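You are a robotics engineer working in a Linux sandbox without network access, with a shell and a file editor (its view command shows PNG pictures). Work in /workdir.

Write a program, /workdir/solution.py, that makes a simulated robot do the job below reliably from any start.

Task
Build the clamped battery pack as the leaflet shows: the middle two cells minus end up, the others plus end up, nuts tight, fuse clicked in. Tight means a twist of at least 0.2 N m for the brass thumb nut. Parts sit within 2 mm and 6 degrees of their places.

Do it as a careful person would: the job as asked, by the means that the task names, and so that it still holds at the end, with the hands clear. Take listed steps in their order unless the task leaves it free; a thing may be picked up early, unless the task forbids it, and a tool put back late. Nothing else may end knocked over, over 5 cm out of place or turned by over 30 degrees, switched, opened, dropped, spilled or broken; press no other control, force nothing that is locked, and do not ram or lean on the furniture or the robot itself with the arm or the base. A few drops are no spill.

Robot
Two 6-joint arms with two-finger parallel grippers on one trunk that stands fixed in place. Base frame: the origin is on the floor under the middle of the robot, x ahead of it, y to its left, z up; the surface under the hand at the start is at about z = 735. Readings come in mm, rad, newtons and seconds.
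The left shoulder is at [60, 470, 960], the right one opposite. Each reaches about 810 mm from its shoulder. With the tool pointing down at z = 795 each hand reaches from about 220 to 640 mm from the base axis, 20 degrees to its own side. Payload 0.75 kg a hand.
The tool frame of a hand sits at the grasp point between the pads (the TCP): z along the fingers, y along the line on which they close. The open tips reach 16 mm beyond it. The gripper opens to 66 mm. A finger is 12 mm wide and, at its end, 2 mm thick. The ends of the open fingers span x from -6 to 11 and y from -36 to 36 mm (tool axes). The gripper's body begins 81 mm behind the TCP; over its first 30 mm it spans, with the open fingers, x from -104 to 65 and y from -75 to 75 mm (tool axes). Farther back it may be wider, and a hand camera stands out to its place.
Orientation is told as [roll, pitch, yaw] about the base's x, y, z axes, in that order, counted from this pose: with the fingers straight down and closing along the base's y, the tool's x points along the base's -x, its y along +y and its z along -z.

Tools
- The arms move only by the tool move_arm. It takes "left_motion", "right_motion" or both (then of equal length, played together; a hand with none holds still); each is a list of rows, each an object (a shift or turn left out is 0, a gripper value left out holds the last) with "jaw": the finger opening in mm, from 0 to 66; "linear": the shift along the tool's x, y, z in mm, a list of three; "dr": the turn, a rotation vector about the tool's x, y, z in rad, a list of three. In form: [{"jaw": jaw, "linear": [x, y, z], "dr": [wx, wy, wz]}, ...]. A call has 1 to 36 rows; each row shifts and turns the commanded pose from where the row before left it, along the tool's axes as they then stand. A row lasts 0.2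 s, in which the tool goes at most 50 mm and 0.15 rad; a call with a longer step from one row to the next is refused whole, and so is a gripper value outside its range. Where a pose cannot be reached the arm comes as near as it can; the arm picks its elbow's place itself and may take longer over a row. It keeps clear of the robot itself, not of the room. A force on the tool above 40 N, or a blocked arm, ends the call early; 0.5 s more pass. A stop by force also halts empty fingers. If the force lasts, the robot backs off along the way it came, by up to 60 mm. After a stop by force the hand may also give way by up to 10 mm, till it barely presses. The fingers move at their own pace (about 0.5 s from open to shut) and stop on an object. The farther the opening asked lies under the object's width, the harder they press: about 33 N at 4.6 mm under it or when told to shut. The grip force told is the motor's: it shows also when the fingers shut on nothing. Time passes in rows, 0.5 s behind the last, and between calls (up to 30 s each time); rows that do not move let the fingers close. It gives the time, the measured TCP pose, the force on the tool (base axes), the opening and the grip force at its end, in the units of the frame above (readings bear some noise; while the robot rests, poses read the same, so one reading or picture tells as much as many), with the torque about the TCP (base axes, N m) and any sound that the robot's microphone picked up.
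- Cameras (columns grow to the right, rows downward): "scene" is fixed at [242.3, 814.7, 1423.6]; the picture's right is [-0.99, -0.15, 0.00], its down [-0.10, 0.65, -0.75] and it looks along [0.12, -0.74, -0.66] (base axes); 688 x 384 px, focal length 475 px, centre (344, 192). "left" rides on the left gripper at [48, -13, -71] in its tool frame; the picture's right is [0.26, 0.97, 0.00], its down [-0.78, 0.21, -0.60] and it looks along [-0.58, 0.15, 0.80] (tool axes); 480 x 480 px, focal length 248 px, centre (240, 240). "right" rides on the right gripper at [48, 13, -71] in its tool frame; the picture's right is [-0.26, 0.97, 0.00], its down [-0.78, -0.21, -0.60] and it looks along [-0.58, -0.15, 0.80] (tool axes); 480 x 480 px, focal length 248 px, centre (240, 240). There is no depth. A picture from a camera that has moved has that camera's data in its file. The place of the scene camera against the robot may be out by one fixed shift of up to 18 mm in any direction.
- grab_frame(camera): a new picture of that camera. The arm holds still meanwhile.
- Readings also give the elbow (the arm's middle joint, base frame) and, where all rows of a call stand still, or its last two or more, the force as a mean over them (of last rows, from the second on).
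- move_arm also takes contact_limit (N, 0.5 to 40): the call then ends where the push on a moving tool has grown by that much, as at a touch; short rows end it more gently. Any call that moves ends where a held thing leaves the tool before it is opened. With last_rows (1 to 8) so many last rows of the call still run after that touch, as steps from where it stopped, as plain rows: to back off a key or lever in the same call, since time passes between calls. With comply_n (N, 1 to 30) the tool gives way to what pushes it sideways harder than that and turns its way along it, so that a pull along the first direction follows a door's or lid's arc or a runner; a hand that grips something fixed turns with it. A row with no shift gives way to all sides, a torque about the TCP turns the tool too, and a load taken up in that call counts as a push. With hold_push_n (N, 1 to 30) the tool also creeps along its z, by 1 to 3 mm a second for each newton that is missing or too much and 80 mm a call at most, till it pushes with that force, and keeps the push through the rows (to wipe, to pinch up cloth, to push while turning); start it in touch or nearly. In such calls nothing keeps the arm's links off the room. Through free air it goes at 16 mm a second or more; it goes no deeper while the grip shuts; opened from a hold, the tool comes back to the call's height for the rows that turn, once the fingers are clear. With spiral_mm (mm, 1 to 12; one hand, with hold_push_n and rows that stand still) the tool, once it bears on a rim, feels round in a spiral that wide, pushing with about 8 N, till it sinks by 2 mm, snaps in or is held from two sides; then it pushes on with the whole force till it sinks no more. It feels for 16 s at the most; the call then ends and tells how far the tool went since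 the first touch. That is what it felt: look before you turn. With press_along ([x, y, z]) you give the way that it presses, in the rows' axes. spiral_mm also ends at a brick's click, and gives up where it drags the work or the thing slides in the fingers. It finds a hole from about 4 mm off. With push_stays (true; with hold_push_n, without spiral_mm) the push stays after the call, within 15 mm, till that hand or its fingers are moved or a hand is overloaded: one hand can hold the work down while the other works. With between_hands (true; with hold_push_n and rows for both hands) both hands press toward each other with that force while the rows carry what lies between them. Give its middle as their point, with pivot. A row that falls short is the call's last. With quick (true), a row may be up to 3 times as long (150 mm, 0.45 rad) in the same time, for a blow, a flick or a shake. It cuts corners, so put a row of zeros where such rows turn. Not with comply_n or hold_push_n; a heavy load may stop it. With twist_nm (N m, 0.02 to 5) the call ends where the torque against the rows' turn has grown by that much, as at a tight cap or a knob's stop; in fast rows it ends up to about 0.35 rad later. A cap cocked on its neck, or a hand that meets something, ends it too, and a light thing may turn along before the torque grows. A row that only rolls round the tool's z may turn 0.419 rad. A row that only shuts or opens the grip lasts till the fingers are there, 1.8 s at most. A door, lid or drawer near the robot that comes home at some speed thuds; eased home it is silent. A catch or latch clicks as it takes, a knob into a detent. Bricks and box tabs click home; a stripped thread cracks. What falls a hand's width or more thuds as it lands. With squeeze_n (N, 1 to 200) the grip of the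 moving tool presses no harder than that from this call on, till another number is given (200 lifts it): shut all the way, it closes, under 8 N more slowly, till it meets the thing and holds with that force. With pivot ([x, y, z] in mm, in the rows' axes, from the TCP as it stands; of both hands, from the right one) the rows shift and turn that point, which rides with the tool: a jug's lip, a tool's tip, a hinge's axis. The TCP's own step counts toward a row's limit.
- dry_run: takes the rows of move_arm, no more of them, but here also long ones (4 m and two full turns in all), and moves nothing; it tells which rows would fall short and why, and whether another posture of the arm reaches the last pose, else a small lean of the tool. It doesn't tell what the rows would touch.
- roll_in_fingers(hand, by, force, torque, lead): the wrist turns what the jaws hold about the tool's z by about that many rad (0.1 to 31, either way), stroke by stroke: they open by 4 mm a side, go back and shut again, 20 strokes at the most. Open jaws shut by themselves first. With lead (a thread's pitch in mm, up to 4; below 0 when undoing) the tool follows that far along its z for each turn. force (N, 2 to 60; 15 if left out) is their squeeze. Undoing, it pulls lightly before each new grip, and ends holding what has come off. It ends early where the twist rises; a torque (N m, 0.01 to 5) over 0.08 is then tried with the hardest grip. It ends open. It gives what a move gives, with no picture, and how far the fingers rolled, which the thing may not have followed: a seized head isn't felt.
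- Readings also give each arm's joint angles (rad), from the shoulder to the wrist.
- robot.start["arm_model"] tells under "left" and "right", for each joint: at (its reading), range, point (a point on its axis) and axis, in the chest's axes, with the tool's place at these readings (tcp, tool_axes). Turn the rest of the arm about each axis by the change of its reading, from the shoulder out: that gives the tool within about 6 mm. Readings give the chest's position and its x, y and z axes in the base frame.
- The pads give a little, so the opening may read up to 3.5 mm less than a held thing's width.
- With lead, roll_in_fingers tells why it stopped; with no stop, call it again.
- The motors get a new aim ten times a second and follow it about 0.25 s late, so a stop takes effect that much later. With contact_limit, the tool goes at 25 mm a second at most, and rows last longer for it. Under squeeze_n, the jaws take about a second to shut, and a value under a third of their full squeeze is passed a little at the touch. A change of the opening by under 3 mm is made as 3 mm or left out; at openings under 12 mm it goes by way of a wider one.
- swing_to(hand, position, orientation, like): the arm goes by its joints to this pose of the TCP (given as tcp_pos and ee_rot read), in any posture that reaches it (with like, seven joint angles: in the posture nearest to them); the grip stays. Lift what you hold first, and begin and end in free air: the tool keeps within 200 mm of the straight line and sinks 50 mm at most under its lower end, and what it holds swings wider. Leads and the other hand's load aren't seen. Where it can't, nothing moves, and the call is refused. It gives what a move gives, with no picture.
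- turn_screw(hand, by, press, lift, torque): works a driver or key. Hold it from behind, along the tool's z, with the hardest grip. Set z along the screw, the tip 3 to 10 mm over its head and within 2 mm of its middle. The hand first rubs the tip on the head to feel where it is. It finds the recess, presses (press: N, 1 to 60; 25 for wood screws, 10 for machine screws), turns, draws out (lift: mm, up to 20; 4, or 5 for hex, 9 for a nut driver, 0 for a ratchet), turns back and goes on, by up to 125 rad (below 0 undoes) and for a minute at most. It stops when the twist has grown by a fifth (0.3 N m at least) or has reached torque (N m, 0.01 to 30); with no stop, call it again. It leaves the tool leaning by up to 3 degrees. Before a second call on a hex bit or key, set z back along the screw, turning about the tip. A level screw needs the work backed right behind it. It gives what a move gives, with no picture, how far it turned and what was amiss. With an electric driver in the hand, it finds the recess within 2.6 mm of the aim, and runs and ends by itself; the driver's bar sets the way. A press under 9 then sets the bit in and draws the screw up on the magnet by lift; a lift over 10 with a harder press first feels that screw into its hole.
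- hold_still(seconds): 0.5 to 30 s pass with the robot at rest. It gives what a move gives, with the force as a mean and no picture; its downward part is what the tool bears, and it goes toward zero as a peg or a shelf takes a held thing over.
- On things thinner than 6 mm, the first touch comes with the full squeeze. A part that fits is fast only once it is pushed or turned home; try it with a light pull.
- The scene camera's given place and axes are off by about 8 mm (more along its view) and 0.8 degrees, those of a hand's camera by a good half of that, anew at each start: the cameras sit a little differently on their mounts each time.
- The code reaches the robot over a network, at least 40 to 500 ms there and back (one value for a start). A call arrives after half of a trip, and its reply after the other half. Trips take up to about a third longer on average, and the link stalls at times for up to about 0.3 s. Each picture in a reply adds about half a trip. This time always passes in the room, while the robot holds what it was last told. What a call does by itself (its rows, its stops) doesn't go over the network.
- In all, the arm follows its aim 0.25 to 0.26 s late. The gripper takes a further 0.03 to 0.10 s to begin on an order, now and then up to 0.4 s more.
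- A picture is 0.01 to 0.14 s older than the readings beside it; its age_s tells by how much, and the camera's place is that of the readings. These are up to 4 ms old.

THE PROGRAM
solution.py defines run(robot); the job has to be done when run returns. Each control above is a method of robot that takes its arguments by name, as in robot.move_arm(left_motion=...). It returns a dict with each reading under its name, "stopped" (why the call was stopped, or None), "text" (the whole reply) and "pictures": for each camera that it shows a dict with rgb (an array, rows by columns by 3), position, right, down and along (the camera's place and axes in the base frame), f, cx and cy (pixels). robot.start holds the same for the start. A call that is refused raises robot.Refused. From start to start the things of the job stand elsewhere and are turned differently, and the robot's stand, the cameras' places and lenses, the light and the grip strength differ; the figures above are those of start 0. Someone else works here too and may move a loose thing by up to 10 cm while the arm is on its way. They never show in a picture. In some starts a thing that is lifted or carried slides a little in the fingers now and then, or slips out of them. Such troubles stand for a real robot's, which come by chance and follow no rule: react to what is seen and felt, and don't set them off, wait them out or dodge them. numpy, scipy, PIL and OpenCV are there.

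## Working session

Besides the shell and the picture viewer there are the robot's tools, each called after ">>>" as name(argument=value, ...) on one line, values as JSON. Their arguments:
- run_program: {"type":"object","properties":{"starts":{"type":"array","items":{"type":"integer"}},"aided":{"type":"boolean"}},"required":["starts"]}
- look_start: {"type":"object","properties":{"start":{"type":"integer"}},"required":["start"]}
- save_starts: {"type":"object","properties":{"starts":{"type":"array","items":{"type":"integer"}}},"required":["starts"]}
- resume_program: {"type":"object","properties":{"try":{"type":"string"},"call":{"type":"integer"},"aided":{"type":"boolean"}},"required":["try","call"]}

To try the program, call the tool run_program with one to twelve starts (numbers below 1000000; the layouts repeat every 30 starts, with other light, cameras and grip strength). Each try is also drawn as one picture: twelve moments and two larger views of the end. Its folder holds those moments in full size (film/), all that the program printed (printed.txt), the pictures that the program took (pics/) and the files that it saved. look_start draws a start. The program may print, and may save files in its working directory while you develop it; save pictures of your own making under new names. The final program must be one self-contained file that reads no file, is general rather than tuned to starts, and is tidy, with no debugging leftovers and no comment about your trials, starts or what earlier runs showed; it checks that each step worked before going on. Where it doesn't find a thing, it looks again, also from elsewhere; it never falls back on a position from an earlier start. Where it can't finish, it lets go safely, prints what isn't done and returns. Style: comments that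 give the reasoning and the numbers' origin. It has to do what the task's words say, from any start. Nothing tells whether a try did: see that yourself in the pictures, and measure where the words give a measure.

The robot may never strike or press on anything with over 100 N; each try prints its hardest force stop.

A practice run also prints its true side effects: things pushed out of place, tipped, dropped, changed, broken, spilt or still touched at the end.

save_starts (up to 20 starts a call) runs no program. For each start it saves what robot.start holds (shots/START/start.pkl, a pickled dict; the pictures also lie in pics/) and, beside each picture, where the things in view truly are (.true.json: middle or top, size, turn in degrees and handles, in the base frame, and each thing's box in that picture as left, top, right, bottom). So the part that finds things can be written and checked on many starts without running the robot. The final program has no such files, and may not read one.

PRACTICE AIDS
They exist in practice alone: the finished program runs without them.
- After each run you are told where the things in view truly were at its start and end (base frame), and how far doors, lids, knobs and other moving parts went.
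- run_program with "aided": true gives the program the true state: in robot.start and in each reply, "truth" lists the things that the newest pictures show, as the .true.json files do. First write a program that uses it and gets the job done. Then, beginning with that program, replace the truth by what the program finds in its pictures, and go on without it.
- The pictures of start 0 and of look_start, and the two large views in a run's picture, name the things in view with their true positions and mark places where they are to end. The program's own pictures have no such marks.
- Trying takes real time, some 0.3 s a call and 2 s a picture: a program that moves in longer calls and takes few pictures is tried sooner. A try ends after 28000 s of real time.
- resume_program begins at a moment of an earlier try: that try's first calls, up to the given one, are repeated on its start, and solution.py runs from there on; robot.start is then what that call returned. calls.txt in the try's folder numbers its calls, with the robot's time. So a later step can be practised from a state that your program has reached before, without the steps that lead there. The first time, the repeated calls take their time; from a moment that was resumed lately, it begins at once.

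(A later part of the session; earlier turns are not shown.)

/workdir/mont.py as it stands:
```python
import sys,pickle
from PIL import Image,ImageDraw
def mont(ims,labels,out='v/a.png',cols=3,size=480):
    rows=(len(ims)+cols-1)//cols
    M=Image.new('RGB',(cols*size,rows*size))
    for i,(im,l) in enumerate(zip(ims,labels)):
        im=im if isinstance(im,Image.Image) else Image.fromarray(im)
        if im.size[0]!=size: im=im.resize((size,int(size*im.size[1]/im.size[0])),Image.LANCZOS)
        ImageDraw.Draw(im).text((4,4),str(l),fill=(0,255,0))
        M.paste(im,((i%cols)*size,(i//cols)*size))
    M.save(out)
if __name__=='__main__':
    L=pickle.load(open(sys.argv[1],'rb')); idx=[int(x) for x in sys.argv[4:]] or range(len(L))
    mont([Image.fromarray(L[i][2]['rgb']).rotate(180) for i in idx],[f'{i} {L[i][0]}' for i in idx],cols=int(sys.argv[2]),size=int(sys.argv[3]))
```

```bash
cd /workdir && ls src && cat src/g_steps.py
```

```text
a_geom.py
b_arm.py
c_shapes.py
d_vision.py
e_world.py
f_plan.py
g_steps.py


# ---------------------------------------------------------------------------
# The job.
# ---------------------------------------------------------------------------
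class Task:
    """One part to build in: its seat in the pack, and the height of the rim or the rods' tips that it has to pass."""

    def __init__(self, words, shape, seat, rim):
        self.words, self.shape, self.seat = words, shape, seat
        self.drop = {NARROW: 7, WIDE: 7, CELL: 6}.get(shape, 0)     # the fingers have no room to take it any lower
        self.on_rods = shape in (*SLABS, SLEEVE, NUT)
        bottom = carry(seat, shape.skin)[:, 2].min()
        self.gate = rim - bottom                                    # so high over its seat it must be lined up
        self.rise = max(self.gate + 32, ROD_TOP + 22 - bottom)      # from here up it is clear of the pack

    def takes(self, thing):
        """Whether this loose thing will do.  A cell is not turned over: two of the six stand minus end up."""
        return thing.shape is self.shape and thing.seat is None and thing.pose[2, 2] * self.seat[2, 2] > -0.5


CLAMPED = 91.0     # the top of the terminal plate, which the nuts bear on
THREAD = 6.0       # a nut slips onto its rod till it is so far over that
LEAD = 1.0         # and then goes down by this much a turn
TIGHT = 0.2        # N m, from the task
# The wrist's own friction adds 0.05 N m to a reading, which scatters by 0.03.  So two readings of SURE are the least
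# that counts as tight.  More is asked, stroke by stroke, though the pads may slip over the nut's corners first.
SURE = TIGHT + 0.05
TWISTS = SURE + np.array([0.05, 0.05, 0.05, 0.03, 0.03, 0.03])
STROKE = 5.15      # the roll of the wrist in one stroke, well within its range
# The leaflet's steps.  Each seat's height is the sum of the parts under it.
TASKS = [
    Task('narrow plate into the base', NARROW, flat(-24, 0, 10), 12),
    Task('wide plate into the base', WIDE, flat(12, 0, 10), 12),
    Task('lower frame', LOWER, flat(0, 0, 14), ROD_TOP),
    *(Task('cell, minus end up', CELL, flat(x, y, 14) @ END_OVER_END, 26) for x, y in SLOTS if x == 0),
    *(Task('cell, plus end up', CELL, flat(x, y, 14), 26) for x, y in SLOTS if x != 0),
    *(Task('sleeve', SLEEVE, flat(x, 0, 26), ROD_TOP) for x in (-ROD_X, ROD_X)),
    Task('upper frame', UPPER, flat(0, 0, 72), ROD_TOP),
    Task('wide plate into the upper frame', WIDE, flat(-12, 0, 79), 81),
    Task('narrow plate into the upper frame', NARROW, flat(24, 0, 79), 81),
    Task('terminal plate', TERMINAL, flat(0, 0, 83), ROD_TOP),
    *(Task('nut', NUT, flat(x, 0, CLAMPED + THREAD), ROD_TOP) for x in (-ROD_X, ROD_X)),
    Task('fuse', FUSE, flat(0, 0, 92), 102),
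]
# How far a thing may sit from where it is believed to in the fingers: along x, along z, and turned about y.
AS_TAKEN = (1.7, 0.7, 0.015)       # it still stands at its known height
UNMOVED = (0.3, 0.5, 0.01)
AS_CARRIED = (0.3, 3.3, 0.09)      # it can have slid down or tipped
AFTER_A_SLIP = (2.5, 4.1, 0.15)
# Where a part that does not go in is tried next: again at the middle, then on two rings round it.
SEARCH = [(0, 0), (0, 0), *circle(0.9)[::3], *circle(1.7)[1::2]]


def looking(x, y, z, yaw, lean):
    """Hand pose whose camera looks toward `yaw`, with the fingers leaning that way; angles in degrees."""
    return pose((x, y, z), rot(Z * yaw * DEG) @ rot(-Y * lean * DEG) @ POINT_DOWN)


PARKED = {'left': looking(310, 470, 980, 0, -10), 'right': looking(310, -470, 980, 0, -10)}
# These cover the bench from two sides at least, and vary every joint for the sake of the calibration.
SURVEY = {'left': [(300, 400, 950, 0, -10), (470, 380, 940, -10, -10), (440, 150, 940, -25, -8),
                   (290, 130, 950, -20, -10), (380, 90, 930, 50, -5), (400, 250, 930, -110, 0),
                   (520, 120, 930, -50, 12)],
          'right': [(300, -260, 950, 0, -10), (420, -100, 940, 20, 0), (290, -40, 950, 15, -8), (340, -40, 930, 95, 0),
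                    (370, 40, 920, 60, 18), (480, -30, 920, 45, 18), (400, -100, 920, -45, 0)]}


class Job:
    def __init__(self, robot):
        self.robot = robot
        self.arms = [Arm(robot, 'left'), Arm(robot, 'right')]
        self.world = World(self.arms)
        self.built = []          # the things in the pack, from the base up
        self.pack = None         # the pack's pose
        self.done = {}           # for each task that is done, its thing
        self.twist = 0.0         # the twist that both nuts have been found to bear

    # ----- moving and looking -----

    def look(self, arm):
        if arm.held:
            arm.held.pose = arm.hand @ arm.held.grip
        return View(self.robot.grab_frame(camera=arm.side)['pictures'][arm.side], arm)

    def travel(self, arm, hand, jaw=None):
        """Go to a pose by a clear way, with the other arm parked unless it holds the pack down."""
        for other in self.arms:
            if other is not arm and other.bend > 0 and norm((other.hand - PARKED[other.side])[:3, 3]) > 40:
                other.follow(route(self.world, other, PARKED[other.side]))
        if jaw is not None and abs(jaw - arm.jaw) < 1:
            jaw = None
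        arm.command = None       # over thousands of rows the summed command drifts, so it is set anew
        if not arm.follow(route(self.world, arm, hand), jaw=jaw):
            raise Trouble(f'the {arm.side} arm was stopped on its way')

    def survey(self):
        """Learn where the cameras and the hands truly are, and find all the parts."""
        world, views = self.world, []
        for arm in self.arms:
            arm.jump(arm.joints_for(PARKED[arm.side]))
        for arm in self.arms:
            self.travel(arm, looking(*SURVEY[arm.side][0]))
            fingers = []
            for jaw in (20, 35, 50):
                arm.grip(jaw)
                fingers.append(self.look(arm))
            arm.mount = find_mount(fingers, arm.sign)
            own = []
            for place in SURVEY[arm.side]:
                self.travel(arm, looking(*place), WIDEST)
                own.append(self.look(arm))
            arm.wood = find_wood(own)
            views += own
        world.find_bearings(views)
        for shape in COUNTS:
            world.discover(shape, views)
            if shape in (TERMINAL, CELL, FUSE):
                world.calibrate()
        world.chart(views)

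    def views_of(self, point, count=2, before=None):
        """Pictures of a point from 170 mm off, from sides as different as can be had, also from a camera's `before`."""
        hands = np.array([looking(*point, *angles) @ pose((20, 0, -170))
                          for angles in grid(range(0, 360, 30), [0, 15, 30])])
        arm = min((arm for arm in self.arms if not arm.held), key=lambda arm: np.sort(strain(arm, hands))[4])
        costs, points = strain(arm, hands), np.vstack([self.world.solids(None), self.world.relief])
        costs += [(30 - room(arm, hand, WIDEST, points)) / 3 for hand in hands]
        sides, views = unit((hands @ arm.mount)[:, :2, 3] - point[:2]), []
        while len(views) < count and costs.min() < np.inf:
            if before is not None:
                costs += 3 * (1 + sides @ unit(before[:2, 3] - point[:2])) ** 2
            self.travel(arm, hands[costs.argmin()], WIDEST)
            views.append(self.look(arm))
            before = views[-1].camera
        return views

    def searching(self, likely):
        """Pictures from round a likely point, then from all over the bench."""
        points = sorted(grid([340, 520], [-220, -40, 140, 320]), key=lambda point: norm(point - likely[:2]))
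        return (self.views_of(np.append(point[:2], TABLE)) for point in [likely] + points)

    def search(self, shape):
        """Look until all things of a shape are known.  Tells whether they are."""
        world = self.world
        likely = next((thing.middle for thing in world.all(shape)), (420, 100))       # at its fellows, or mid bench
        for views in self.searching(world.last_seen.get(shape, likely)) if shape in world.missing() else ():
            world.review(views)
            if shape not in world.missing():
                break
        if shape in world.missing() and shape in world.last_seen:
            world.rummage(shape, self.views_of(np.append(world.last_seen[shape][:2], TABLE), 4))
        return shape not in world.missing()

    def find_pack(self):
        """Measure the pack's pose anew.  Someone may have shifted it, but is taken not to have turned it round."""
        deck = self.deck
        raised = on_bench(deck.shape)[0].moved(pose(Z * deck.seat[2, 3]))
        loose = [thing for thing in self.world.things if thing.seat is None]
        for views in self.searching(self.pack[:3, 3]):
            fits = []
            for view in views:
                for pack in [self.pack] + view.candidates(raised, loose)[:4]:
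                    pack = pack @ EITHER_WAY[int(pack[:3, 0] @ self.pack[:3, 0] < 0)]
                    others = [(thing.shape, pack @ thing.seat) for thing in self.built if thing is not deck]
                    fits.append(view.sight(deck.shape, pack @ deck.seat, 10, 1.5, blockers=others))
            fit = best_of(fit for fit in fits if good(fit, 0.6, 0.25))
            # At its old place a poorer fit will do, since a fallen part may lie on it.
            if good(fit, 0.7, 0) or fit and apart(fit.pose, deck.pose) < 4:
                return self.move_pack(fit.pose @ inv(deck.seat))
        raise Trouble('the pack is nowhere to be seen')

    # ----- taking and setting down -----

    def pick(self, thing, move):
        """Take a thing as planned.  Tells whether it did; if not, what is known of the thing has changed."""
        arm, world, planned = move.arm, self.world, thing.pose
        jaw = opening(move.width + 20 * abs(move.skew), 7 if thing.shape in PLATES else PICK_PLAY)
        self.travel(arm, skewed(planned @ move.grip, move.skew) @ pose(-Z * HOVER), jaw)
        view = self.look(arm)
        fit = world.sight(view, thing, 8, sink=1.5)
        if not good(fit, 0.57 if thing.stacked else 0.7, 0.25) or abs(fit.pose[2, 3] - planned[2, 3]) > 4:
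            world.forget(thing)
            world.review([view])
            return False
        thing.pose = levelled(fit.pose, planned)
        if world.orient(thing, [view]):
            # Pictures may go on disagreeing about the wide plate, and there the fingers will tell.
            thing.handled = thing.shape is WIDE
            return False
        if thing in world.stays and norm((thing.pose - planned)[:3, 3]) < 4:
            thing.fits.append(fit)
            world.calibrate()
        world.touch(thing)
        thing.pose = pose(fit.pose[:3, 3], levelled(fit.pose, planned)[:3, :3])
        hand = skewed(thing.pose @ move.grip, move.skew)
        if not arm.reaches(hand):
            return False
        arm.land(hand, 1.5, 0.7 if 0 < move.grip[2, 3] < 1.5 else 1.2, -hand[:3, 2] * 10)  # finer just over the bench
        if (arm.hand - hand)[2, 3] < 4:       # else a fingertip stands on the thing, and closing would drag it away
            arm.grip(0)
        # The wide plate is 45 by 46 mm, and the pads give 0.9 mm on it.  On other things they give up to 3.5 mm.
        turned = thing.shape is WIDE and round(arm.jaw + 0.9) + move.width == 45 + 46
        if turned or not -4.5 < arm.jaw - move.width < 2:
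            if thing.shape is WIDE:
                thing.pose, thing.handled = thing.pose @ flat(0, 0, 0, 90 * DEG * turned), turned
            arm.grip(jaw)
            arm.line(hand @ pose(-Z * HOVER))
            return False
        # Closing has centred the thing between the fingers and squared it to them.
        off = unstep(inv(hand) @ arm.hand) * (1, 0, 1, 0, 1, 0)
        arm.held, arm.clasp, thing.grip = thing, arm.jaw, inv(move.grip @ step(off))
        thing.handled, thing.askew = True, False
        self.check_held(self.look(arm), (AS_TAKEN, AFTER_A_SLIP))
        arm.line(drawn_in(arm, pose(Z * 30) @ arm.hand))
        return True

    def check_held(self, view, doubts=(UNMOVED, AS_CARRIED, AFTER_A_SLIP)):
        """Measure anew how the thing sits in the fingers.  Tells whether the picture showed that."""
        arm, thing, best = view.arm, view.arm.held, None
        blockers = self.world.blockers(thing, thing.pose)
        for doubt in doubts:       # a farther move is believed only if it explains the picture clearly better
            fit = view.sight_held(thing.shape, thing.grip, doubt, blockers)
            least = 0.86 if thing.shape in PLATES and doubt is not doubts[0] else 0.6  # copper on copper fits many ways
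            if good(fit, max(least, best.share + 0.06 if best else 0), 0.1):
                best = fit
            if good(best, 0.88, 0.1):
                break
        if best:
            thing.pose, thing.grip = best.pose, inv(arm.hand) @ best.pose
        return best is not None

    def let_go(self, arm):
        """Open the fingers as far as the neighbours allow."""
        thing, hand = arm.held, arm.hand
        points = self.world.solids(thing)
        points = points[points[:, 2] > hand[2, 3] + 1.5]
        jaws = [opening(arm.jaw + 1.5, play) for play in (20, 14, 9, PLACE_PLAY)]
        thing.pose, thing.grip, arm.held = hand @ thing.grip, None, None
        arm.grip(next((jaw for jaw in jaws if room(arm, hand, jaw, points) > 3), jaws[-1]))

    def set_down(self, thing, move):
        """Stand the held thing on the bench, and see that it stands there."""
        arm = move.arm
        self.travel(arm, drawn_in(arm, pose(Z * 35) @ move.end @ inv(thing.grip)))
        self.check_held(self.look(arm))
        hand = move.end @ inv(thing.grip)
        # Fingertips that are pressed to the bench jam as they open.
        hand[2, 3] += max(-2, TABLE + 1 - carry(hand, TIPS)[:, 2].min())
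        arm.line(pose(Z * 10) @ hand)
        arm.line(hand, 3)
        arm.settle()
        self.let_go(arm)
        thing.pose = levelled(thing.pose, move.end)
        arm.line(hand @ pose(-Z * HOVER))
        fit = self.world.sight(self.look(arm), thing, 6)
        if good(fit, 0.7, 0.25):
            thing.pose, thing.fits = levelled(fit.pose, move.end), [fit]
            self.world.stays.append(thing)
        else:
            self.world.forget(thing)

    def put_down(self, arm):
        """Stand the held thing on the nearest free spot.  If the grip allows none of its rests, let it down as held."""
        thing, world = arm.held, self.world
        as_held = pose(axes=(arm.hand @ thing.grip)[:3, :3])
        as_held[2, 3] = -carry(as_held, thing.shape.skin)[:, 2].min()
        for rests in (rests_on_bench(thing.shape), [as_held]):
            spots = np.vstack([world.spots(thing, rest, 16) for rest in rests])
            if thing.shape.ends == 0:
                spots = (spots[:, None] @ GRIPS[thing.shape].turns).reshape(-1, 4, 4)
< truncated lines 280-444 >
...ries=6)
            arm.settle()
            seen = self.aim(arm, task) or count > 2
            miss = self.miss(arm.held)[:2]
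            if seen and np.abs(miss).max() < allowed:
                return
            drift += np.clip(miss, -2, 2) / (count + 2.5)
        raise Trouble(f'the {task.shape.name} cannot be held still over its seat')

    def insert(self, arm, task, over):
        """Lower the held thing into its hole or over the rods.  Where it is stopped, lift it and try beside."""
        for aside in SEARCH:
            arm.land(over(task.gate + 3, aside), 0.7, 2)
            if self.sink(arm, task, lambda height: over(height, aside)):
                return
            arm.line(over(task.gate + 8), 6)
            self.aim(arm, task)
        raise Trouble(f'the {task.shape.name} does not go in')

    def plug(self, arm, task, over):
        """Set the fuse's blades into the slot and push, harder each time, till its latch is heard."""
        miss = lambda: self.miss(arm.held, arm.hand @ arm.held.grip)
        for aside in SEARCH:
            arm.line(over(task.gate + 8), 6)
            self.aim(arm, task)
            arm.land(over(task.gate + 3, aside), 0.5, 1.5, tries=7)
            arm.heard = ''
            arm.line(over(5, aside), 3)
            arm.push(arm.joints, -Z * 5)
            home = arm.joints_for(pose(-Z * miss()[2]) @ arm.hand)
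            for force in (3, 10, 17, 24):       # push fits take 24 N at most
                # In the slot the blades meet their clips 6.5 mm over the seat.  On its rim, at 10, they would skid.
                if 'snap' in arm.heard or miss()[2] > 8.3 or norm(miss()[:2] - aside) > 2.2:
                    break
                arm.push(home, -Z * force)
            arm.settle()
            if 'snap' in arm.heard or 'click' in arm.heard:
                return
            self.aim(arm, task)
            if norm(miss() / (3, 3, 2)) < 1:       # home unheard: lifting it would lift the pack
                return
        raise Trouble('the fuse does not click in')

    def sink(self, arm, task, over):
        """Go down to the seat in stages, so that a jam builds up about 15 N at most.  Tells whether it got there."""
        levels = np.linspace(max(task.gate - 4.5, 0), task.drop - 1, int((task.gate - task.drop) / 9) + 2)
        for level in levels:
            arm.line(over(level), 3.5)
            short = (arm.hand - over(max(level, 0)))[2, 3]
            # The arm bends under a load, so its readings show only part of the way that it falls short.
            if short + max(arm.force[2] - 4, 0) / 3 * (level > 2) > (3 if level in levels[[0, -1]] else 4.5):
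                return False
            if level == levels[0] and task.shape in SLABS:       # stopped on one rod only, it tips in the fingers
                self.check_held(self.look(arm))
                if angle_between(arm.held.pose[:3, 2], self.pack[:3, 2]) > 3 * DEG:
                    return False
        return True

    def free_hands(self):
        """After any trouble: get the hands clear and empty, and learn where the pack now is."""
        for arm in self.arms:
            if arm.held and not arm.holds():
                arm.held.pose = arm.hand @ arm.held.grip
                self.world.forget(arm.held)
                arm.held = None
        self.raise_hands()
        for arm in self.arms:
            if arm.held:
                arm.held.seat = None
                self.put_down(arm)
        if self.built:
            self.find_pack()

    def recover(self, trouble):
        for _ in range(4):
            print(f'Trouble: {trouble}.')
            try:
                return self.free_hands()
            except Trouble as further:
                trouble = further
        raise trouble

    def attempt(self, thing, move, task=None):
        """Take a thing, and either build it in for a task or set it down elsewhere."""
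        try:
            if self.pick(thing, move):
                self.build_in(task, thing, move) if task else self.set_down(thing, move)
        except Trouble as trouble:
            if not move.arm.held and thing not in self.built:
                self.world.forget(thing)
            self.recover(trouble)

    def advance(self, task, make_do):
        """Make one try at a task, or look for a missing part of its shape, unless it is to make do with the others."""
        if task.shape not in self.world.missing() or make_do and any(map(task.takes, self.world.things)):
            thing, move, final = plan_task(self.world, self.pack, task)
            if thing:
                return self.attempt(thing, move, task if final else None)
            for thing in filter(task.takes, self.world.things):
                if self.twist >= TIGHT and self.shift_pack(task_costs(self.world, thing, task)):
                    return
                self.world.forget(thing)       # it may have been mistaken, so it is looked for anew
            raise Trouble(f'no hand can take the {task.shape.name}')
        if norm((self.world.last_seen.get(task.shape, Z) - self.pack[:3, 3])[:2]) < 90:
            thing = Thing(task.shape, self.pack @ task.seat)       # it may be in its seat after all
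            thing.seat = task.seat.copy()
            views = self.views_of(self.pack[:3, 3] + Z * task.seat[2, 3], 3)
            self.inspect(views, task, thing, 10 if task.shape in PLATES else 3)
        if not self.search(task.shape):
            raise Lost(f'the {task.shape.name} is nowhere to be seen')

    def do(self, tasks):
        """Work till these tasks are done, always at the first that is not."""
        tries = dict.fromkeys(tasks, 0)
        while task := next((task for task in tasks if task not in self.done), None):
            tries[task] += 1
            if tries[task] > 20:
                raise Trouble(f'the {task.shape.name} could not be built in')
            try:
                self.advance(task, tries[task] > 8)       # a missing part may yet show when others have been taken
            except Trouble as trouble:
                tries[task] += 7 * isinstance(trouble, Lost)       # three searches of the whole bench are enough
                self.recover(trouble)

    def place_base(self):
        """Bring the base to where both hands can work on it, after clearing that site."""
        world, site = self.world, None
        for _ in range(12):
            for shape in COUNTS:
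                if not self.search(shape) and shape is BASE:
                    raise Trouble('the base is nowhere to be seen')
            if site is None:
                site = plan_site(world, TASKS)
            thing, move = plan_setup(world, site, TASKS)
            if not thing:
                world.touch(base := world.all(BASE)[0])
                base.seat, self.built, self.pack = pose(), [base], base.pose
                return
            if move.arm:
                self.attempt(thing, move)
            else:       # something has been moved meanwhile
                site = None
        raise Trouble('the base could not be moved within reach')

    # ----- the nuts -----

    def stroke(self, arm, nut, angle, push, piece):
        """Turn a nut by one stroke of the wrist, as Arm.twist does, or till it is tight."""

        def tight(twist):
            nut.twists = sorted(nut.twists + [twist])[-2:]
            return nut.twists[0] >= TWISTS[0]

        def wound_up(height):
            """The hand so high over its grip on the nut's rim, with the wrist rolled back."""
            at, grip = pose(Z * (height + 4)) @ nut.pose, GRIPS[NUT].hands[0, 0]
            return at @ flat(0, 0, 0, STROKE / 2 - arm.sign * arm.joints_for(at @ grip)[5]) @ grip

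        if norm((arm.hand - wound_up(0))[:3, 3]) < 18:       # it is there from the last stroke
            # So far off the nut's axis, a finger would hit it in rolling back.
            if norm((arm.hand @ inv(TCP_TO_HAND) - nut.pose)[:2, 3]) > 2.5:
                arm.line(pose(Z * 17) @ arm.hand, 6)
            arm.roll(arm.sign * arm.joints[5] - STROKE / 2)
        else:
            self.raise_hands()
            self.travel(arm, wound_up(HOVER), opening(NUT_WIDTH))
        if not self.sight_pack(self.look(arm), False, 6):
            raise Trouble('the pack is not where it was')
        if norm((arm.hand - wound_up(0))[:3, 3] / (1.2, 1.2, 2)) > 1:
            arm.land(wound_up(0), 0.7, 1.2)
        arm.grip(0)
        if abs(arm.jaw - NUT_WIDTH + 1) > 3:
            raise Trouble('the fingers have missed the nut')
        turned = arm.twist(angle, push, piece, tight)
        nut.seat[2, 3] = max(nut.seat[2, 3] - LEAD * turned / (2 * math.pi), CLAMPED)
        self.move_pack(self.pack)
        arm.grip(opening(NUT_WIDTH))

    def run_down(self, nut):
        """Spin a nut down till it nearly bears.  A push of 10 N keeps the pack still under so little twist."""
        arm = min(self.arms, key=lambda arm: norm(nut.middle - shoulder(arm.sign)))
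        for _ in range(12):
            angle = (nut.seat[2, 3] - CLAMPED - 0.3) / LEAD * 2 * math.pi
            if angle > 1:
                self.stroke(arm, nut, min(angle, STROKE), 10, STROKE)
        nut.twists = [0, 0]

    def shift_pack(self, costs_at):
        """Try to carry the clamped pack to where the next step costs clearly less.  Tells whether there is a site."""
        self.raise_hands()
        pack = Thing(PACK, self.pack)
        pack.handled, move = True, plan_shift(self.world, pack, costs_at)
        if not move.arm or costs_at(move.end[None]) + 2.5 > costs_at(self.pack[None]):
            return False
        try:
            if self.pick(pack, move):
                self.set_down(pack, move)
        finally:
            self.move_pack(levelled(move.arm.hand @ pack.grip if move.arm.held else pack.pose, self.pack))
        if pack not in self.world.stays:
            self.find_pack()
        return True

    def hold_down(self, arm, nut, other):
        """Press on a nut with shut fingers, leaning back so far that the other hand can spin over the other nut."""
        arm.grip(0)
        arm.bend = -1
        # The tips' lower corners, 4.5 mm under their middle at this lean, come onto the nut's top.
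        hands = np.array([looking(*carry(nut.pose, Z * 18.5), yaw, 66) for yaw in range(0, 360, 5)])
        gaps = np.array([norm((carry(hand, HAND_CORNERS * (1, arm.sign, 1)) - other.middle)[:, :2], axis=1).min()
                         for hand in hands])
        costs = strain(arm, hands) + (np.maximum(150 - gaps, 0) / 6) ** 2  # a spinning hand sweeps a radius of 112 mm
        hand = hands[(costs + np.minimum(strain(arm, pose(Z * 90) @ hands), 20)).argmin()]
        if costs.min() < np.inf:
            arm.jump(arm.joints_for(pose(Z * 90) @ hand))
        if norm((arm.hand - hand)[:2, 3]) > 25 or arm.joints[4] > 0:
            raise Trouble(f'the {arm.side} hand cannot get to the pack')
        arm.land(pose(Z * 12) @ hand, 1.5, 4)
        arm.line(pose(Z * (hand[2, 3] - 2 - arm.hand[2, 3])) @ arm.hand, 3)
        for _ in range(2):       # the links bend under the first push, which takes some of it off
            arm.push(arm.joints, -Z * 14)

    def let_up(self, arm):
        """Take the hand that holds the pack down away."""
        if arm.joints[4] < 0:
            arm.line(pose(Z * 90) @ arm.hand)
        arm.bend = 1
        arm.jump(arm.joints_for(PARKED[arm.side]))

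    def tighten(self, nut, other):
        """Tighten a nut, while the other hand keeps the pack from turning along."""
        x, last = nut.seat[0, 3], other.twists[0] >= TIGHT
        for _ in range(3):
            if awkwardness(self.pack, x) < 1 or not self.shift_pack(lambda sites: nut_costs(sites, x, last)):
                break
        holder, arm = sorted(self.arms, key=lambda arm: arm.sign * (nut.middle - other.middle)[1])
        self.raise_hands()
        self.travel(holder, PARKED[holder.side])
        try:
            self.hold_down(holder, other, nut)
            for wanted in TWISTS:
                if nut.twists[0] < wanted:
                    self.stroke(arm, nut, STROKE, 4, 0.2)  # once it bears, its twist grows by 0.1 N m in such a piece
            if nut.twists[0] < SURE:
                raise Trouble('a nut does not get tight')
        finally:
            arm.grip(opening(NUT_WIDTH))
            self.raise_hands()
            self.let_up(holder)

    def clamp(self):
        """Run both nuts down before either is tightened, so that the terminal plate stays level."""
        nuts = [thing for thing in self.built if thing.shape is NUT]
        one, other = sorted(nuts, key=lambda nut: awkwardness(self.pack, nut.seat[0, 3]))
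        for action, *arguments in ((self.run_down, one), (self.run_down, other),
                                   (self.tighten, one, other), (self.tighten, other, one)):
            for _ in range(4):
                try:
                    action(*arguments)
                    break
                except Trouble as trouble:
                    for arm in self.arms:
                        if not arm.held:
                            arm.grip(opening(NUT_WIDTH, 20))
                    self.recover(trouble)
        self.twist = min(nut.twists[0] for nut in nuts)
        if self.twist < TIGHT:
            raise Trouble('the nuts could not be tightened')

    # ----- the whole job -----

    def work(self):
        self.survey()
        self.place_base()
        self.do(TASKS[:-1])
        self.clamp()
        self.do(TASKS)

    def withdraw(self):
        """Leave nothing in the fingers, and take the hands away."""
        try:
            if any(arm.held for arm in self.arms):
                self.free_hands()
        finally:
            for arm in self.arms:
                if arm.held:       # no place could be reached, so it is let down where it is, till it touches
                    lowest = carry(arm.hand @ arm.held.grip, arm.held.shape.skin)[:, 2].min()
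                    with contextlib.suppress(Trouble):
                        arm.line(pose(Z * (TABLE + 2 - lowest)) @ arm.hand, 4, contact_limit=10)
                    self.let_go(arm)
                    arm.line(drawn_in(arm, pose(Z * 60) @ arm.hand))
            self.raise_hands()
            for arm in self.arms:
                if arm.mount is not None:
                    self.travel(arm, PARKED[arm.side])
            for arm in self.arms:
                arm.jump(arm.home)


def run(robot):
    job = Job(robot)
    for part in (job.work, job.withdraw):
        try:
            part()
        except Exception as trouble:       # whatever it was, the hands must still be cleared
            print(f'Stopped: {trouble}.')
    left = [task.words for task in TASKS if task not in job.done]
    if job.twist < SURE:
        left.append('making sure of tight nuts')
    print('Not done: ' + '; '.join(left) if left else 'The pack is built, its nuts are tight and the fuse is in.')
```

```bash
cd /workdir && cat m83.py m85.py m86.py m87.py && cat ed.py
```

```text
from lib import *
import sys
import pickle,copy
from mont import mont
SH={s.name:s for s in COUNTS}
O=pickle.load(open('v/insp0.pkl','rb'))+pickle.load(open('v/insp1.pkl','rb'))
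def prep(o):
    job=object.__new__(Job); V=[]
    for d in o['views']:
        a=object.__new__(Arm); a.side=d['side']; a.sign=1 if a.side=='left' else -1; a.joints=d['joints']; a.jaw=d['jaw']; a.errors=d['errors']; a.mount=d['mount']; a.wood=d['wood']; a.held=None
        V.append(View(dict(d['pic'],rgb=cv2.imread(d['file'])[...,::-1].copy()),a))
    up=o['k']>5; task=TASKS[{(0,'narrow'):0,(0,'wide'):1,(1,'wide'):12,(1,'narrow'):13}[up,o['kind']]]
    job.world=World([]); job.built=[]; thing=None
    for name,seat in o['built']:
        t=Thing(SH[name],pose()); t.seat=seat
        if t.shape in PLATES and abs(seat[2,3]-task.seat[2,3])<1:
            if t.shape is task.shape or o['k'] in (0,12): continue
        if seat[2,3]>task.seat[2,3]+1: continue
        job.built.append(t)
    job.world.things=list(job.built); job.move_pack(o['pack']); thing=Thing(task.shape,pose()); thing.seat=task.seat.copy(); thing.pose=job.pack@thing.seat; job.world.things.append(thing)
    return job,V,task,thing
def crop(v,at,items,size=380,half=42):
    c=inv(v.camera)@at; uv=v.pixels(c[:3,3]); side=2*half*v.focal/c[2,3]; lo=uv-side/2
    M=np.array([[-1,0,lo[0]+side],[0,-1,lo[1]+side]])*(size/side); im=cv2.warpAffine(v.rgb,M,(size,size),flags=cv2.INTER_CUBIC)
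    for (sh,pl,bl),col in zip(items,[(0,255,0),(0,200,255),(255,0,255)]):
        for p in v.outline(sh,pl,bl)[1]@M[:,:2].T+M[:,2]: cv2.circle(im,tuple((p*16).astype(int)),14,col,-1,cv2.LINE_AA,4)
    return im
def show(keys,out='v/a.png',dots=True):
    ims=[];lab=[]
    for key in keys:
        o=next(o for o in O if (o['run'][-3:].strip('art'),o['n'],o['kind'][0])==key); job,V,task,thing=prep(o)
        for v in V:
            with contextlib.suppress(Trouble): job.sight_pack(v,False,4)
            seat=job.pack@thing.seat; bl=job.world.blockers(thing,seat); f=v.sight(thing.shape,seat,3,1.0,0.02,bl)
            ims.append(crop(v,seat,[(thing.shape,f.place,[(s,inv(v.camera)@a) for s,a in bl])] if f and dots else [],260,32)); lab.append('%s %.2f '%(key[0],f.share)+str(unstep(inv(seat)@f.pose)[:3].round(1)) if f else '-')
    mont(ims,lab,out,6,260)
if __name__=='__main__':
    show([('57',553,'n'),('73',490,'n'),('90',544,'n'),('96',491,'n'),('125',460,'n'),('161',503,'n'),('109',447,'w'),('57',495,'w'),('156',439,'w'),('168',475,'w')])
from m83 import *
import m83
O=m83.O[:]=pickle.load(open('v/inspp0.pkl','rb'))+pickle.load(open('v/inspp1.pkl','rb'))
def rim(shape):
    hx=shape.boxes[0][1,0]; P=[];N=[]
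    for out,along,d,l in ((X,Y,hx,23),(-X,Y,hx,23),(Y,X,23,hx),(-Y,X,23,hx)):
        for h in (1,-1):
            t=h*np.linspace(0.5,l-3,8)[:,None]; P.append(out*d+t*along+Z*4); N.append(out)
    return np.array(P),np.array(N)
OFF=np.arange(-6,6.01,0.2)
def profiles(v,shape,seat,bl):
    """per side: colour profile across the edge (mm outward, in the plane of the top face)"""
    P,N=rim(shape); place=inv(v.camera)@seat; out=[]
    for p,n in zip(P,N):
        seen=carry(place,p); keep=v.shows(v.pixels(seen))&v.shows(v.pixels(carry(place,p+3*n)))
        for other,at in bl:
            keep&=~other.hides(carry(inv(at)@seat,p+Z),(inv(at)@v.camera)[:3,3],1 if other.posts else -1)
        pts=p[keep][None]+OFF[:,None,None]*n
        out.append(None if keep.sum()<4 else (v.sample(v.smooth,place[None],pts.reshape(-1,3))[0].reshape(len(OFF),-1,3),p[keep].mean(0),n))
    return out,inv(place)[:3,3]
if __name__=='__main__':
    R=[]
    for o in O[int(sys.argv[1])::2]:
        job,V,task,thing=prep(o); r=[]
        for v,(pack,ok) in zip(V,o['packs']):
            job.move_pack(pack); seat=pack@thing.seat; bl=job.world.blockers(thing,seat)
            f=None
            r.append((*profiles(v,thing.shape,seat,bl),ok,f and (f.share,f.shown,unstep(inv(seat)@f.pose))))
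        R.append(({k:o[k] for k in ('run','n','k','kind','bad','verdict','t','meas')},r))
    pickle.dump(R,open(f'v/prof{sys.argv[1]}.pkl','wb'))
import pickle,numpy as np
np.set_printoptions(suppress=True,precision=2,linewidth=200)
R=pickle.load(open('v/prof0.pkl','rb'))+pickle.load(open('v/prof1.pkl','rb')); OFF=np.arange(-6,6.01,0.2)
N=np.array([[1,0],[-1,0],[0,1],[0,-1]])
def edge(p,mode):
    p=p.mean(1); r,g,b=p.T
    s={'r':np.log(r+10),'rb':np.log(np.maximum(r-0.7*b,0)+15),'y':np.log(r+g+20)}[mode]
    d=(s[:-2]-s[2:])*np.exp(-(OFF[1:-1]/3.5)**2); k=d[1:-1].argmax()+1
    return OFF[1+k]+0.1*(d[k-1]-d[k+1])/min(d[k-1]-2*d[k]+d[k+1],-1e-9),d[k]
if __name__=='__main__':
  for mode in ('r','y','rb'):
    for up in (0,1):
      for first in (1,0):
        S=[]
        for o,r in R:
            if o['bad']==0 and (o['k']>5)==up:
                for i,(pr,eye,ok,f) in enumerate(r):
                    if (i==0)!=first: continue
                    e=[edge(p,mode)[0] if p is not None else np.nan for p in pr]
                    S.append(((e[0]+e[1])/2,(e[2]+e[3])/2,(e[0]-e[1])/2,(e[2]-e[3])/2))
        print(mode,up,first,len(S),*[np.nanpercentile(np.array(S)[:,j],[2,16,50,84,98]) for j in range(4)])
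from m86 import *
import sys
def solve(o,r,mode,zs=0.4,ts=0.012,bias=0.12,useok=True):
    hx=22.5 if o['kind']=='wide' else 10.5; A=[];b=[];w=[]
    for i,(pr,eye,ok,f) in enumerate(r):
        for q in pr:
            if q is None or not ok and useok: continue
            p,at,n=q; e,c=edge(p,mode); s=-((eye-at)@n)/(eye[2]-4)
            A.append([*n[:2],np.cross(at,n)[2],s,s*at[0],s*at[1]]); b.append(e+bias); w.append(min(c/0.03,1)**2)
    if not A: return np.zeros(6),9,0,0
    A,b,w0=np.array(A),np.array(b),np.array(w); w=w0.copy(); x=np.zeros(6)
    for sc in (4,2,1,0.5,0.5,0.5):
        w=w0/(1+((b-A@x)/sc)**2)**1.5/0.3**2
        x=np.linalg.solve(A.T@(A*w[:,None])+np.diag(1/np.array([3,3,0.05,zs,ts,ts])**2),A.T@(w*b))
    ex=max(abs(x[0])+abs(x[2])*21,abs(x[1])+abs(x[2])*(hx-2))
    return x,ex,(abs(b-A@x)<0.7).mean(),len(b)
if __name__=='__main__':
  for kw in eval(sys.argv[1]):
   print(kw)
   for up in (0,1):
    for kind in ('narrow','wide'):
        S=[solve(o,r,**kw) for o,r in R if o['bad']==0 and (o['k']>5)==up and o['kind']==kind]
        X=np.array([s[0] for s in S])*[1,1,57,1,57,57]
        print(up,kind,np.percentile(X[:,:4],[0,50,100],axis=0).T.round(1).tolist(),'ex',np.sort([s[1] for s in S])[-7:],'inl',np.sort([s[2] for s in S])[:3],min(s[3] for s in S))
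        print('    bad',*['%s/%d %.2f z%.1f (%.2f)'%(o['run'][9:],o['n'],s[1],s[0][3],s[2]) for o,r in R if o['bad']!=0 and (o['k']>5)==up and o['kind']==kind and not (o['t'] and o['t']['tilt']==180) and (s:=solve(o,r,**kw))],sep=' | ')
def sub(f,a,b,n=1):
    f=f if '/' in f or f.startswith('p_') else __import__('glob').glob(f'/workdir/src/{f}_*.py')[0]
    s=open(f).read(); assert s.count(a)==n,(f,a,s.count(a)); open(f,'w').write(s.replace(a,b))
def cut(f,a,b,new):
    f=f if '/' in f or f.startswith('p_') else __import__('glob').glob(f'/workdir/src/{f}_*.py')[0]
    s=open(f).read(); i=s.index(a); j=s.index(b,i) if b else len(s); open(f,'w').write(s[:i]+new+s[j:])
```

```bash
cd /workdir && sed -n 278,448p src/g_steps.py
```

```text
        raise Trouble(f'there is no place for the {thing.shape.name}')

    # ----- the pack -----

    def move_pack(self, pack):
        self.pack = pack
        for thing in self.built:
            thing.pose = pack @ thing.seat

    @property
    def deck(self):
        """The uppermost big part in the pack, which is what shows best of it."""
        return [thing for thing in self.built if thing.shape in SLABS][-1]

    def sight_pack(self, view, on_rods, span=None):
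        """Measure the pack's pose: afresh within `span` mm, or else as a small correction.  Tells whether it showed."""
        world, deck = self.world, self.deck
        blockers = world.blockers(deck, deck.pose)
        fit = None if span else view.refine(deck.shape, deck.pose, spread(0.7, (0.003, 0.003, 0.006)), blockers)
        if not good(fit, 0.75, 0.15):
            fit = best_of([fit, world.sight(view, deck, span or 4, sink=1.5)])
        if good(fit, 0, 0.3) and not good(fit, 0.7, 0):       # its place is in plain view, so it has been dragged
            farther = world.sight(view, deck, 13, sink=1.5)
            fit = farther if good(farther, 0.8, 0.3) else fit
            if not good(fit, 0.6, 0):
                raise Trouble('the pack is not where it was')
        if not good(fit, 0.6, 0.15):
            return False
        self.move_pack(fit.pose @ inv(deck.seat))
        if on_rods and deck.shape is not BASE:      # the frames have 0.6 mm of play on the rods
            blockers = [(thing.shape, thing.pose) for thing in self.built[1:] + [view.arm.held] if thing]
            fit = view.refine(RODS, self.pack, spread((0.5, 0.5, 0.2), (0.001, 0.001, 0.008)), blockers)
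            if good(fit, 0.5, 0.02):
                self.move_pack(fit.pose)
        return True

    def vantage(self, view, hand):
        """A pose near this one from which the pack shows well past the fingers and what they hold.

        The way there should lead beside the pack rather than over it, where a falling part would do harm.
        """
        arm, deck = view.arm, self.deck
        mount = inv(arm.hand) @ view.camera

        def worth(at):
            camera = inv(at @ mount)
            others = [(thing.shape, camera @ thing.pose) for thing in self.built if thing is not deck]
            others.append((arm.held.shape, inv(mount) @ arm.held.grip))
            weights = view.outline(deck.shape, camera @ deck.pose, others)[3]
            passing = norm(np.linspace(arm.hand[:2, 3], at[:2, 3], 20) - self.pack[:2, 3], axis=1).min()
            costs = 0.5 * norm((at - hand)[:3, 3]) + 110 * math.exp(-(passing / 75) ** 4)
            return 15 * min(weights.sum(), 220) ** 0.5 - costs if arm.reaches(at, 0.02) else -np.inf

        across = range(-120, 121, 30)
        return max(pose(grid(across, across, [0])) @ hand, key=worth)

    def aim(self, arm, task):
        """See in one picture how the thing is held and where the pack stands.  Tells whether it showed both."""
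        view = self.look(arm)
        return self.check_held(view) & self.sight_pack(view, task.on_rods)

    def miss(self, thing, at=None):
        """How far a thing's middle is from its seat, in the pack's axes."""
        middle = thing.shape.middle
        return carry(inv(self.pack) @ (thing.pose if at is None else at), middle) - carry(thing.seat, middle)

    def build_in(self, task, thing, move):
        """Bring the held thing to its seat and let go of it there."""
        arm = move.arm
        thing.seat = pose(-Z * task.drop) @ inv(self.pack) @ move.end

        def over(height, aside=(0, 0)):
            """The hand's pose that holds the thing so high over its seat.  A plate levels itself as it drops."""
            grip = pose(thing.grip[:3, 3], inv(move.grip)[:3, :3]) if task.shape in PLATES else thing.grip
            return self.pack @ pose((*aside, height)) @ thing.seat @ inv(grip)

        view = self.look(arm)
        seen = self.check_held(view)
        for last in (False, True):
            self.travel(arm, self.vantage(view, drawn_in(arm, over(task.rise))))
            view = self.look(arm)
            seen |= self.check_held(view)
            with contextlib.suppress(Trouble):
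                if self.sight_pack(view, task.on_rods, 8):
                    break
            if last:
                raise Trouble('the pack does not show past the hand')
            self.find_pack()
        if not seen or not arm.reaches(np.array([over(0), over(task.gate + 8)]), -0.01).all():
            raise Trouble(f'the {task.shape.name} sits askew in the fingers')
        arm.line(drawn_in(arm, over(task.rise)), 15)
        arm.line(over(task.gate + 30))
        self.aim(arm, task)
        if task.shape in PLATES:       # touching the ridge with a plate would drag the light base along
            self.line_up(arm, task, over, max(4.2, 3.8 - carry(inv(thing.grip), TIPS)[:, 2].min()))
        else:
            (self.plug if task.shape is FUSE else self.insert)(arm, task, over)
        self.let_go(arm)
        arm.line(pose(Z * 45) @ arm.hand, 6)
        views = [self.look(arm)]
        self.raise_hands()
        if task.shape in PLATES:       # only pictures from several sides tell the 2 mm between pocket and ridge
            views += self.views_of(self.pack[:3, 3] + Z * task.seat[2, 3], 2, views[0].camera)
            for other, plate in list(self.done.items()):       # the fingers may have jolted its neighbour
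                if other.shape in PLATES and other.seat[2, 3] == task.seat[2, 3]:
                    self.inspect(views, other, plate)
        self.inspect(views, task, thing)

    def raise_hands(self):
        """Raise a hand that is at the pack till it and its load are clear of the rods and the fuse."""
        for arm in self.arms:
            lowest = carry(arm.hand @ arm.held.grip, arm.held.shape.skin)[:, 2].min() if arm.held else arm.hand[2, 3]
            low = lowest < TABLE + ROD_TOP + 25
            if self.built and arm.bend > 0 and low and norm((arm.hand - self.pack)[:2, 3]) < 110:
                arm.line(drawn_in(arm, pose(Z * (TABLE + ROD_TOP + 30 - lowest)) @ arm.hand), 6)

    def offset(self, views, task, thing, span):
        """A thing's pose against its seat, from all the pictures that show it within `span` mm of that.  Else None."""
        sightings, there = [], task.shape not in PLATES
        for view in views:
            with contextlib.suppress(Trouble):       # the thing is not yet known to hide part of the pack
                self.sight_pack(view, task.on_rods, 4)
            seat = self.pack @ thing.seat
            sink, lean = (1.0, 0.02) if task.shape in PLATES else (2.5, 0.03)
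            fit = view.sight(thing.shape, seat, span, sink, lean, self.world.blockers(thing, seat))
            if good(fit, 0.6, 0.2):
                sightings.append((fit, inv(view.camera) @ seat))
                there = there or view.copper(thing.shape, fit.pose) > 0.3       # glare can spoil any one picture
        return agreed((span, span, 2.5, 0.03, 0.03, 0.1), sightings) if sightings and there else None

    def inspect(self, views, task, thing, span=3):
        """See whether a thing is in its seat.  If so, its task is done and it is part of the pack from now on."""
        off = self.offset(views, task, thing, span)
        self.built = [other for other in self.built if other is not thing]
        self.world.things = self.world.others(thing) + [thing]
        self.done.pop(task, None)
        seat = self.pack @ thing.seat
        if off is None:
            seated = False
        elif task.shape in PLATES:       # a pocket has 1 mm of play; a plate beyond that has an edge up on the ridge
            moves = carry(off, thing.shape.hulls[0]) - thing.shape.hulls[0]
            seated = np.abs(moves[:, :2]).max() < (1.0 if moves[:, 2].max() > 1.3 else 1.8)
        else:                 # one picture tells the height to a few mm; a part that is hung up stands at its gate
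            seated = norm(self.miss(thing, seat @ off) / (3, 3, np.clip(task.gate / 2, 4, 6))) < 1
        if seated:
            self.done[task] = thing
            self.built.append(thing)
            self.move_pack(self.pack)
        elif off is not None and task.shape in PLATES:
            thing.pose, thing.seat = levelled(seat @ off, pose(Z * 2) @ seat), None
        else:
            thing.pose = seat
            self.world.forget(thing)

    def line_up(self, arm, task, over, height):
        """Hold the thing so high over its seat, and land anew till a picture shows it there to half a mm or so."""
        drift = np.zeros(2)       # the hand shifts a little as it settles, much the same way each time
        for count, allowed in enumerate(np.geomspace(0.45, 1.1, 14)):
            arm.land(over(height, -drift), allowed, 1.3, tries=6)
            arm.settle()
            seen = self.aim(arm, task) or count > 2
            miss = self.miss(arm.held)[:2]
            if seen and np.abs(miss).max() < allowed:
                return
            drift += np.clip(miss, -2, 2) / (count + 2.5)
        raise Trouble(f'the {task.shape.name} cannot be held still over its seat')

    def insert(self, arm, task, over):
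        """Lower the held thing into its hole or over the rods.  Where it is stopped, lift it and try beside."""
        for aside in SEARCH:
            arm.land(over(task.gate + 3, aside), 0.7, 2)
```

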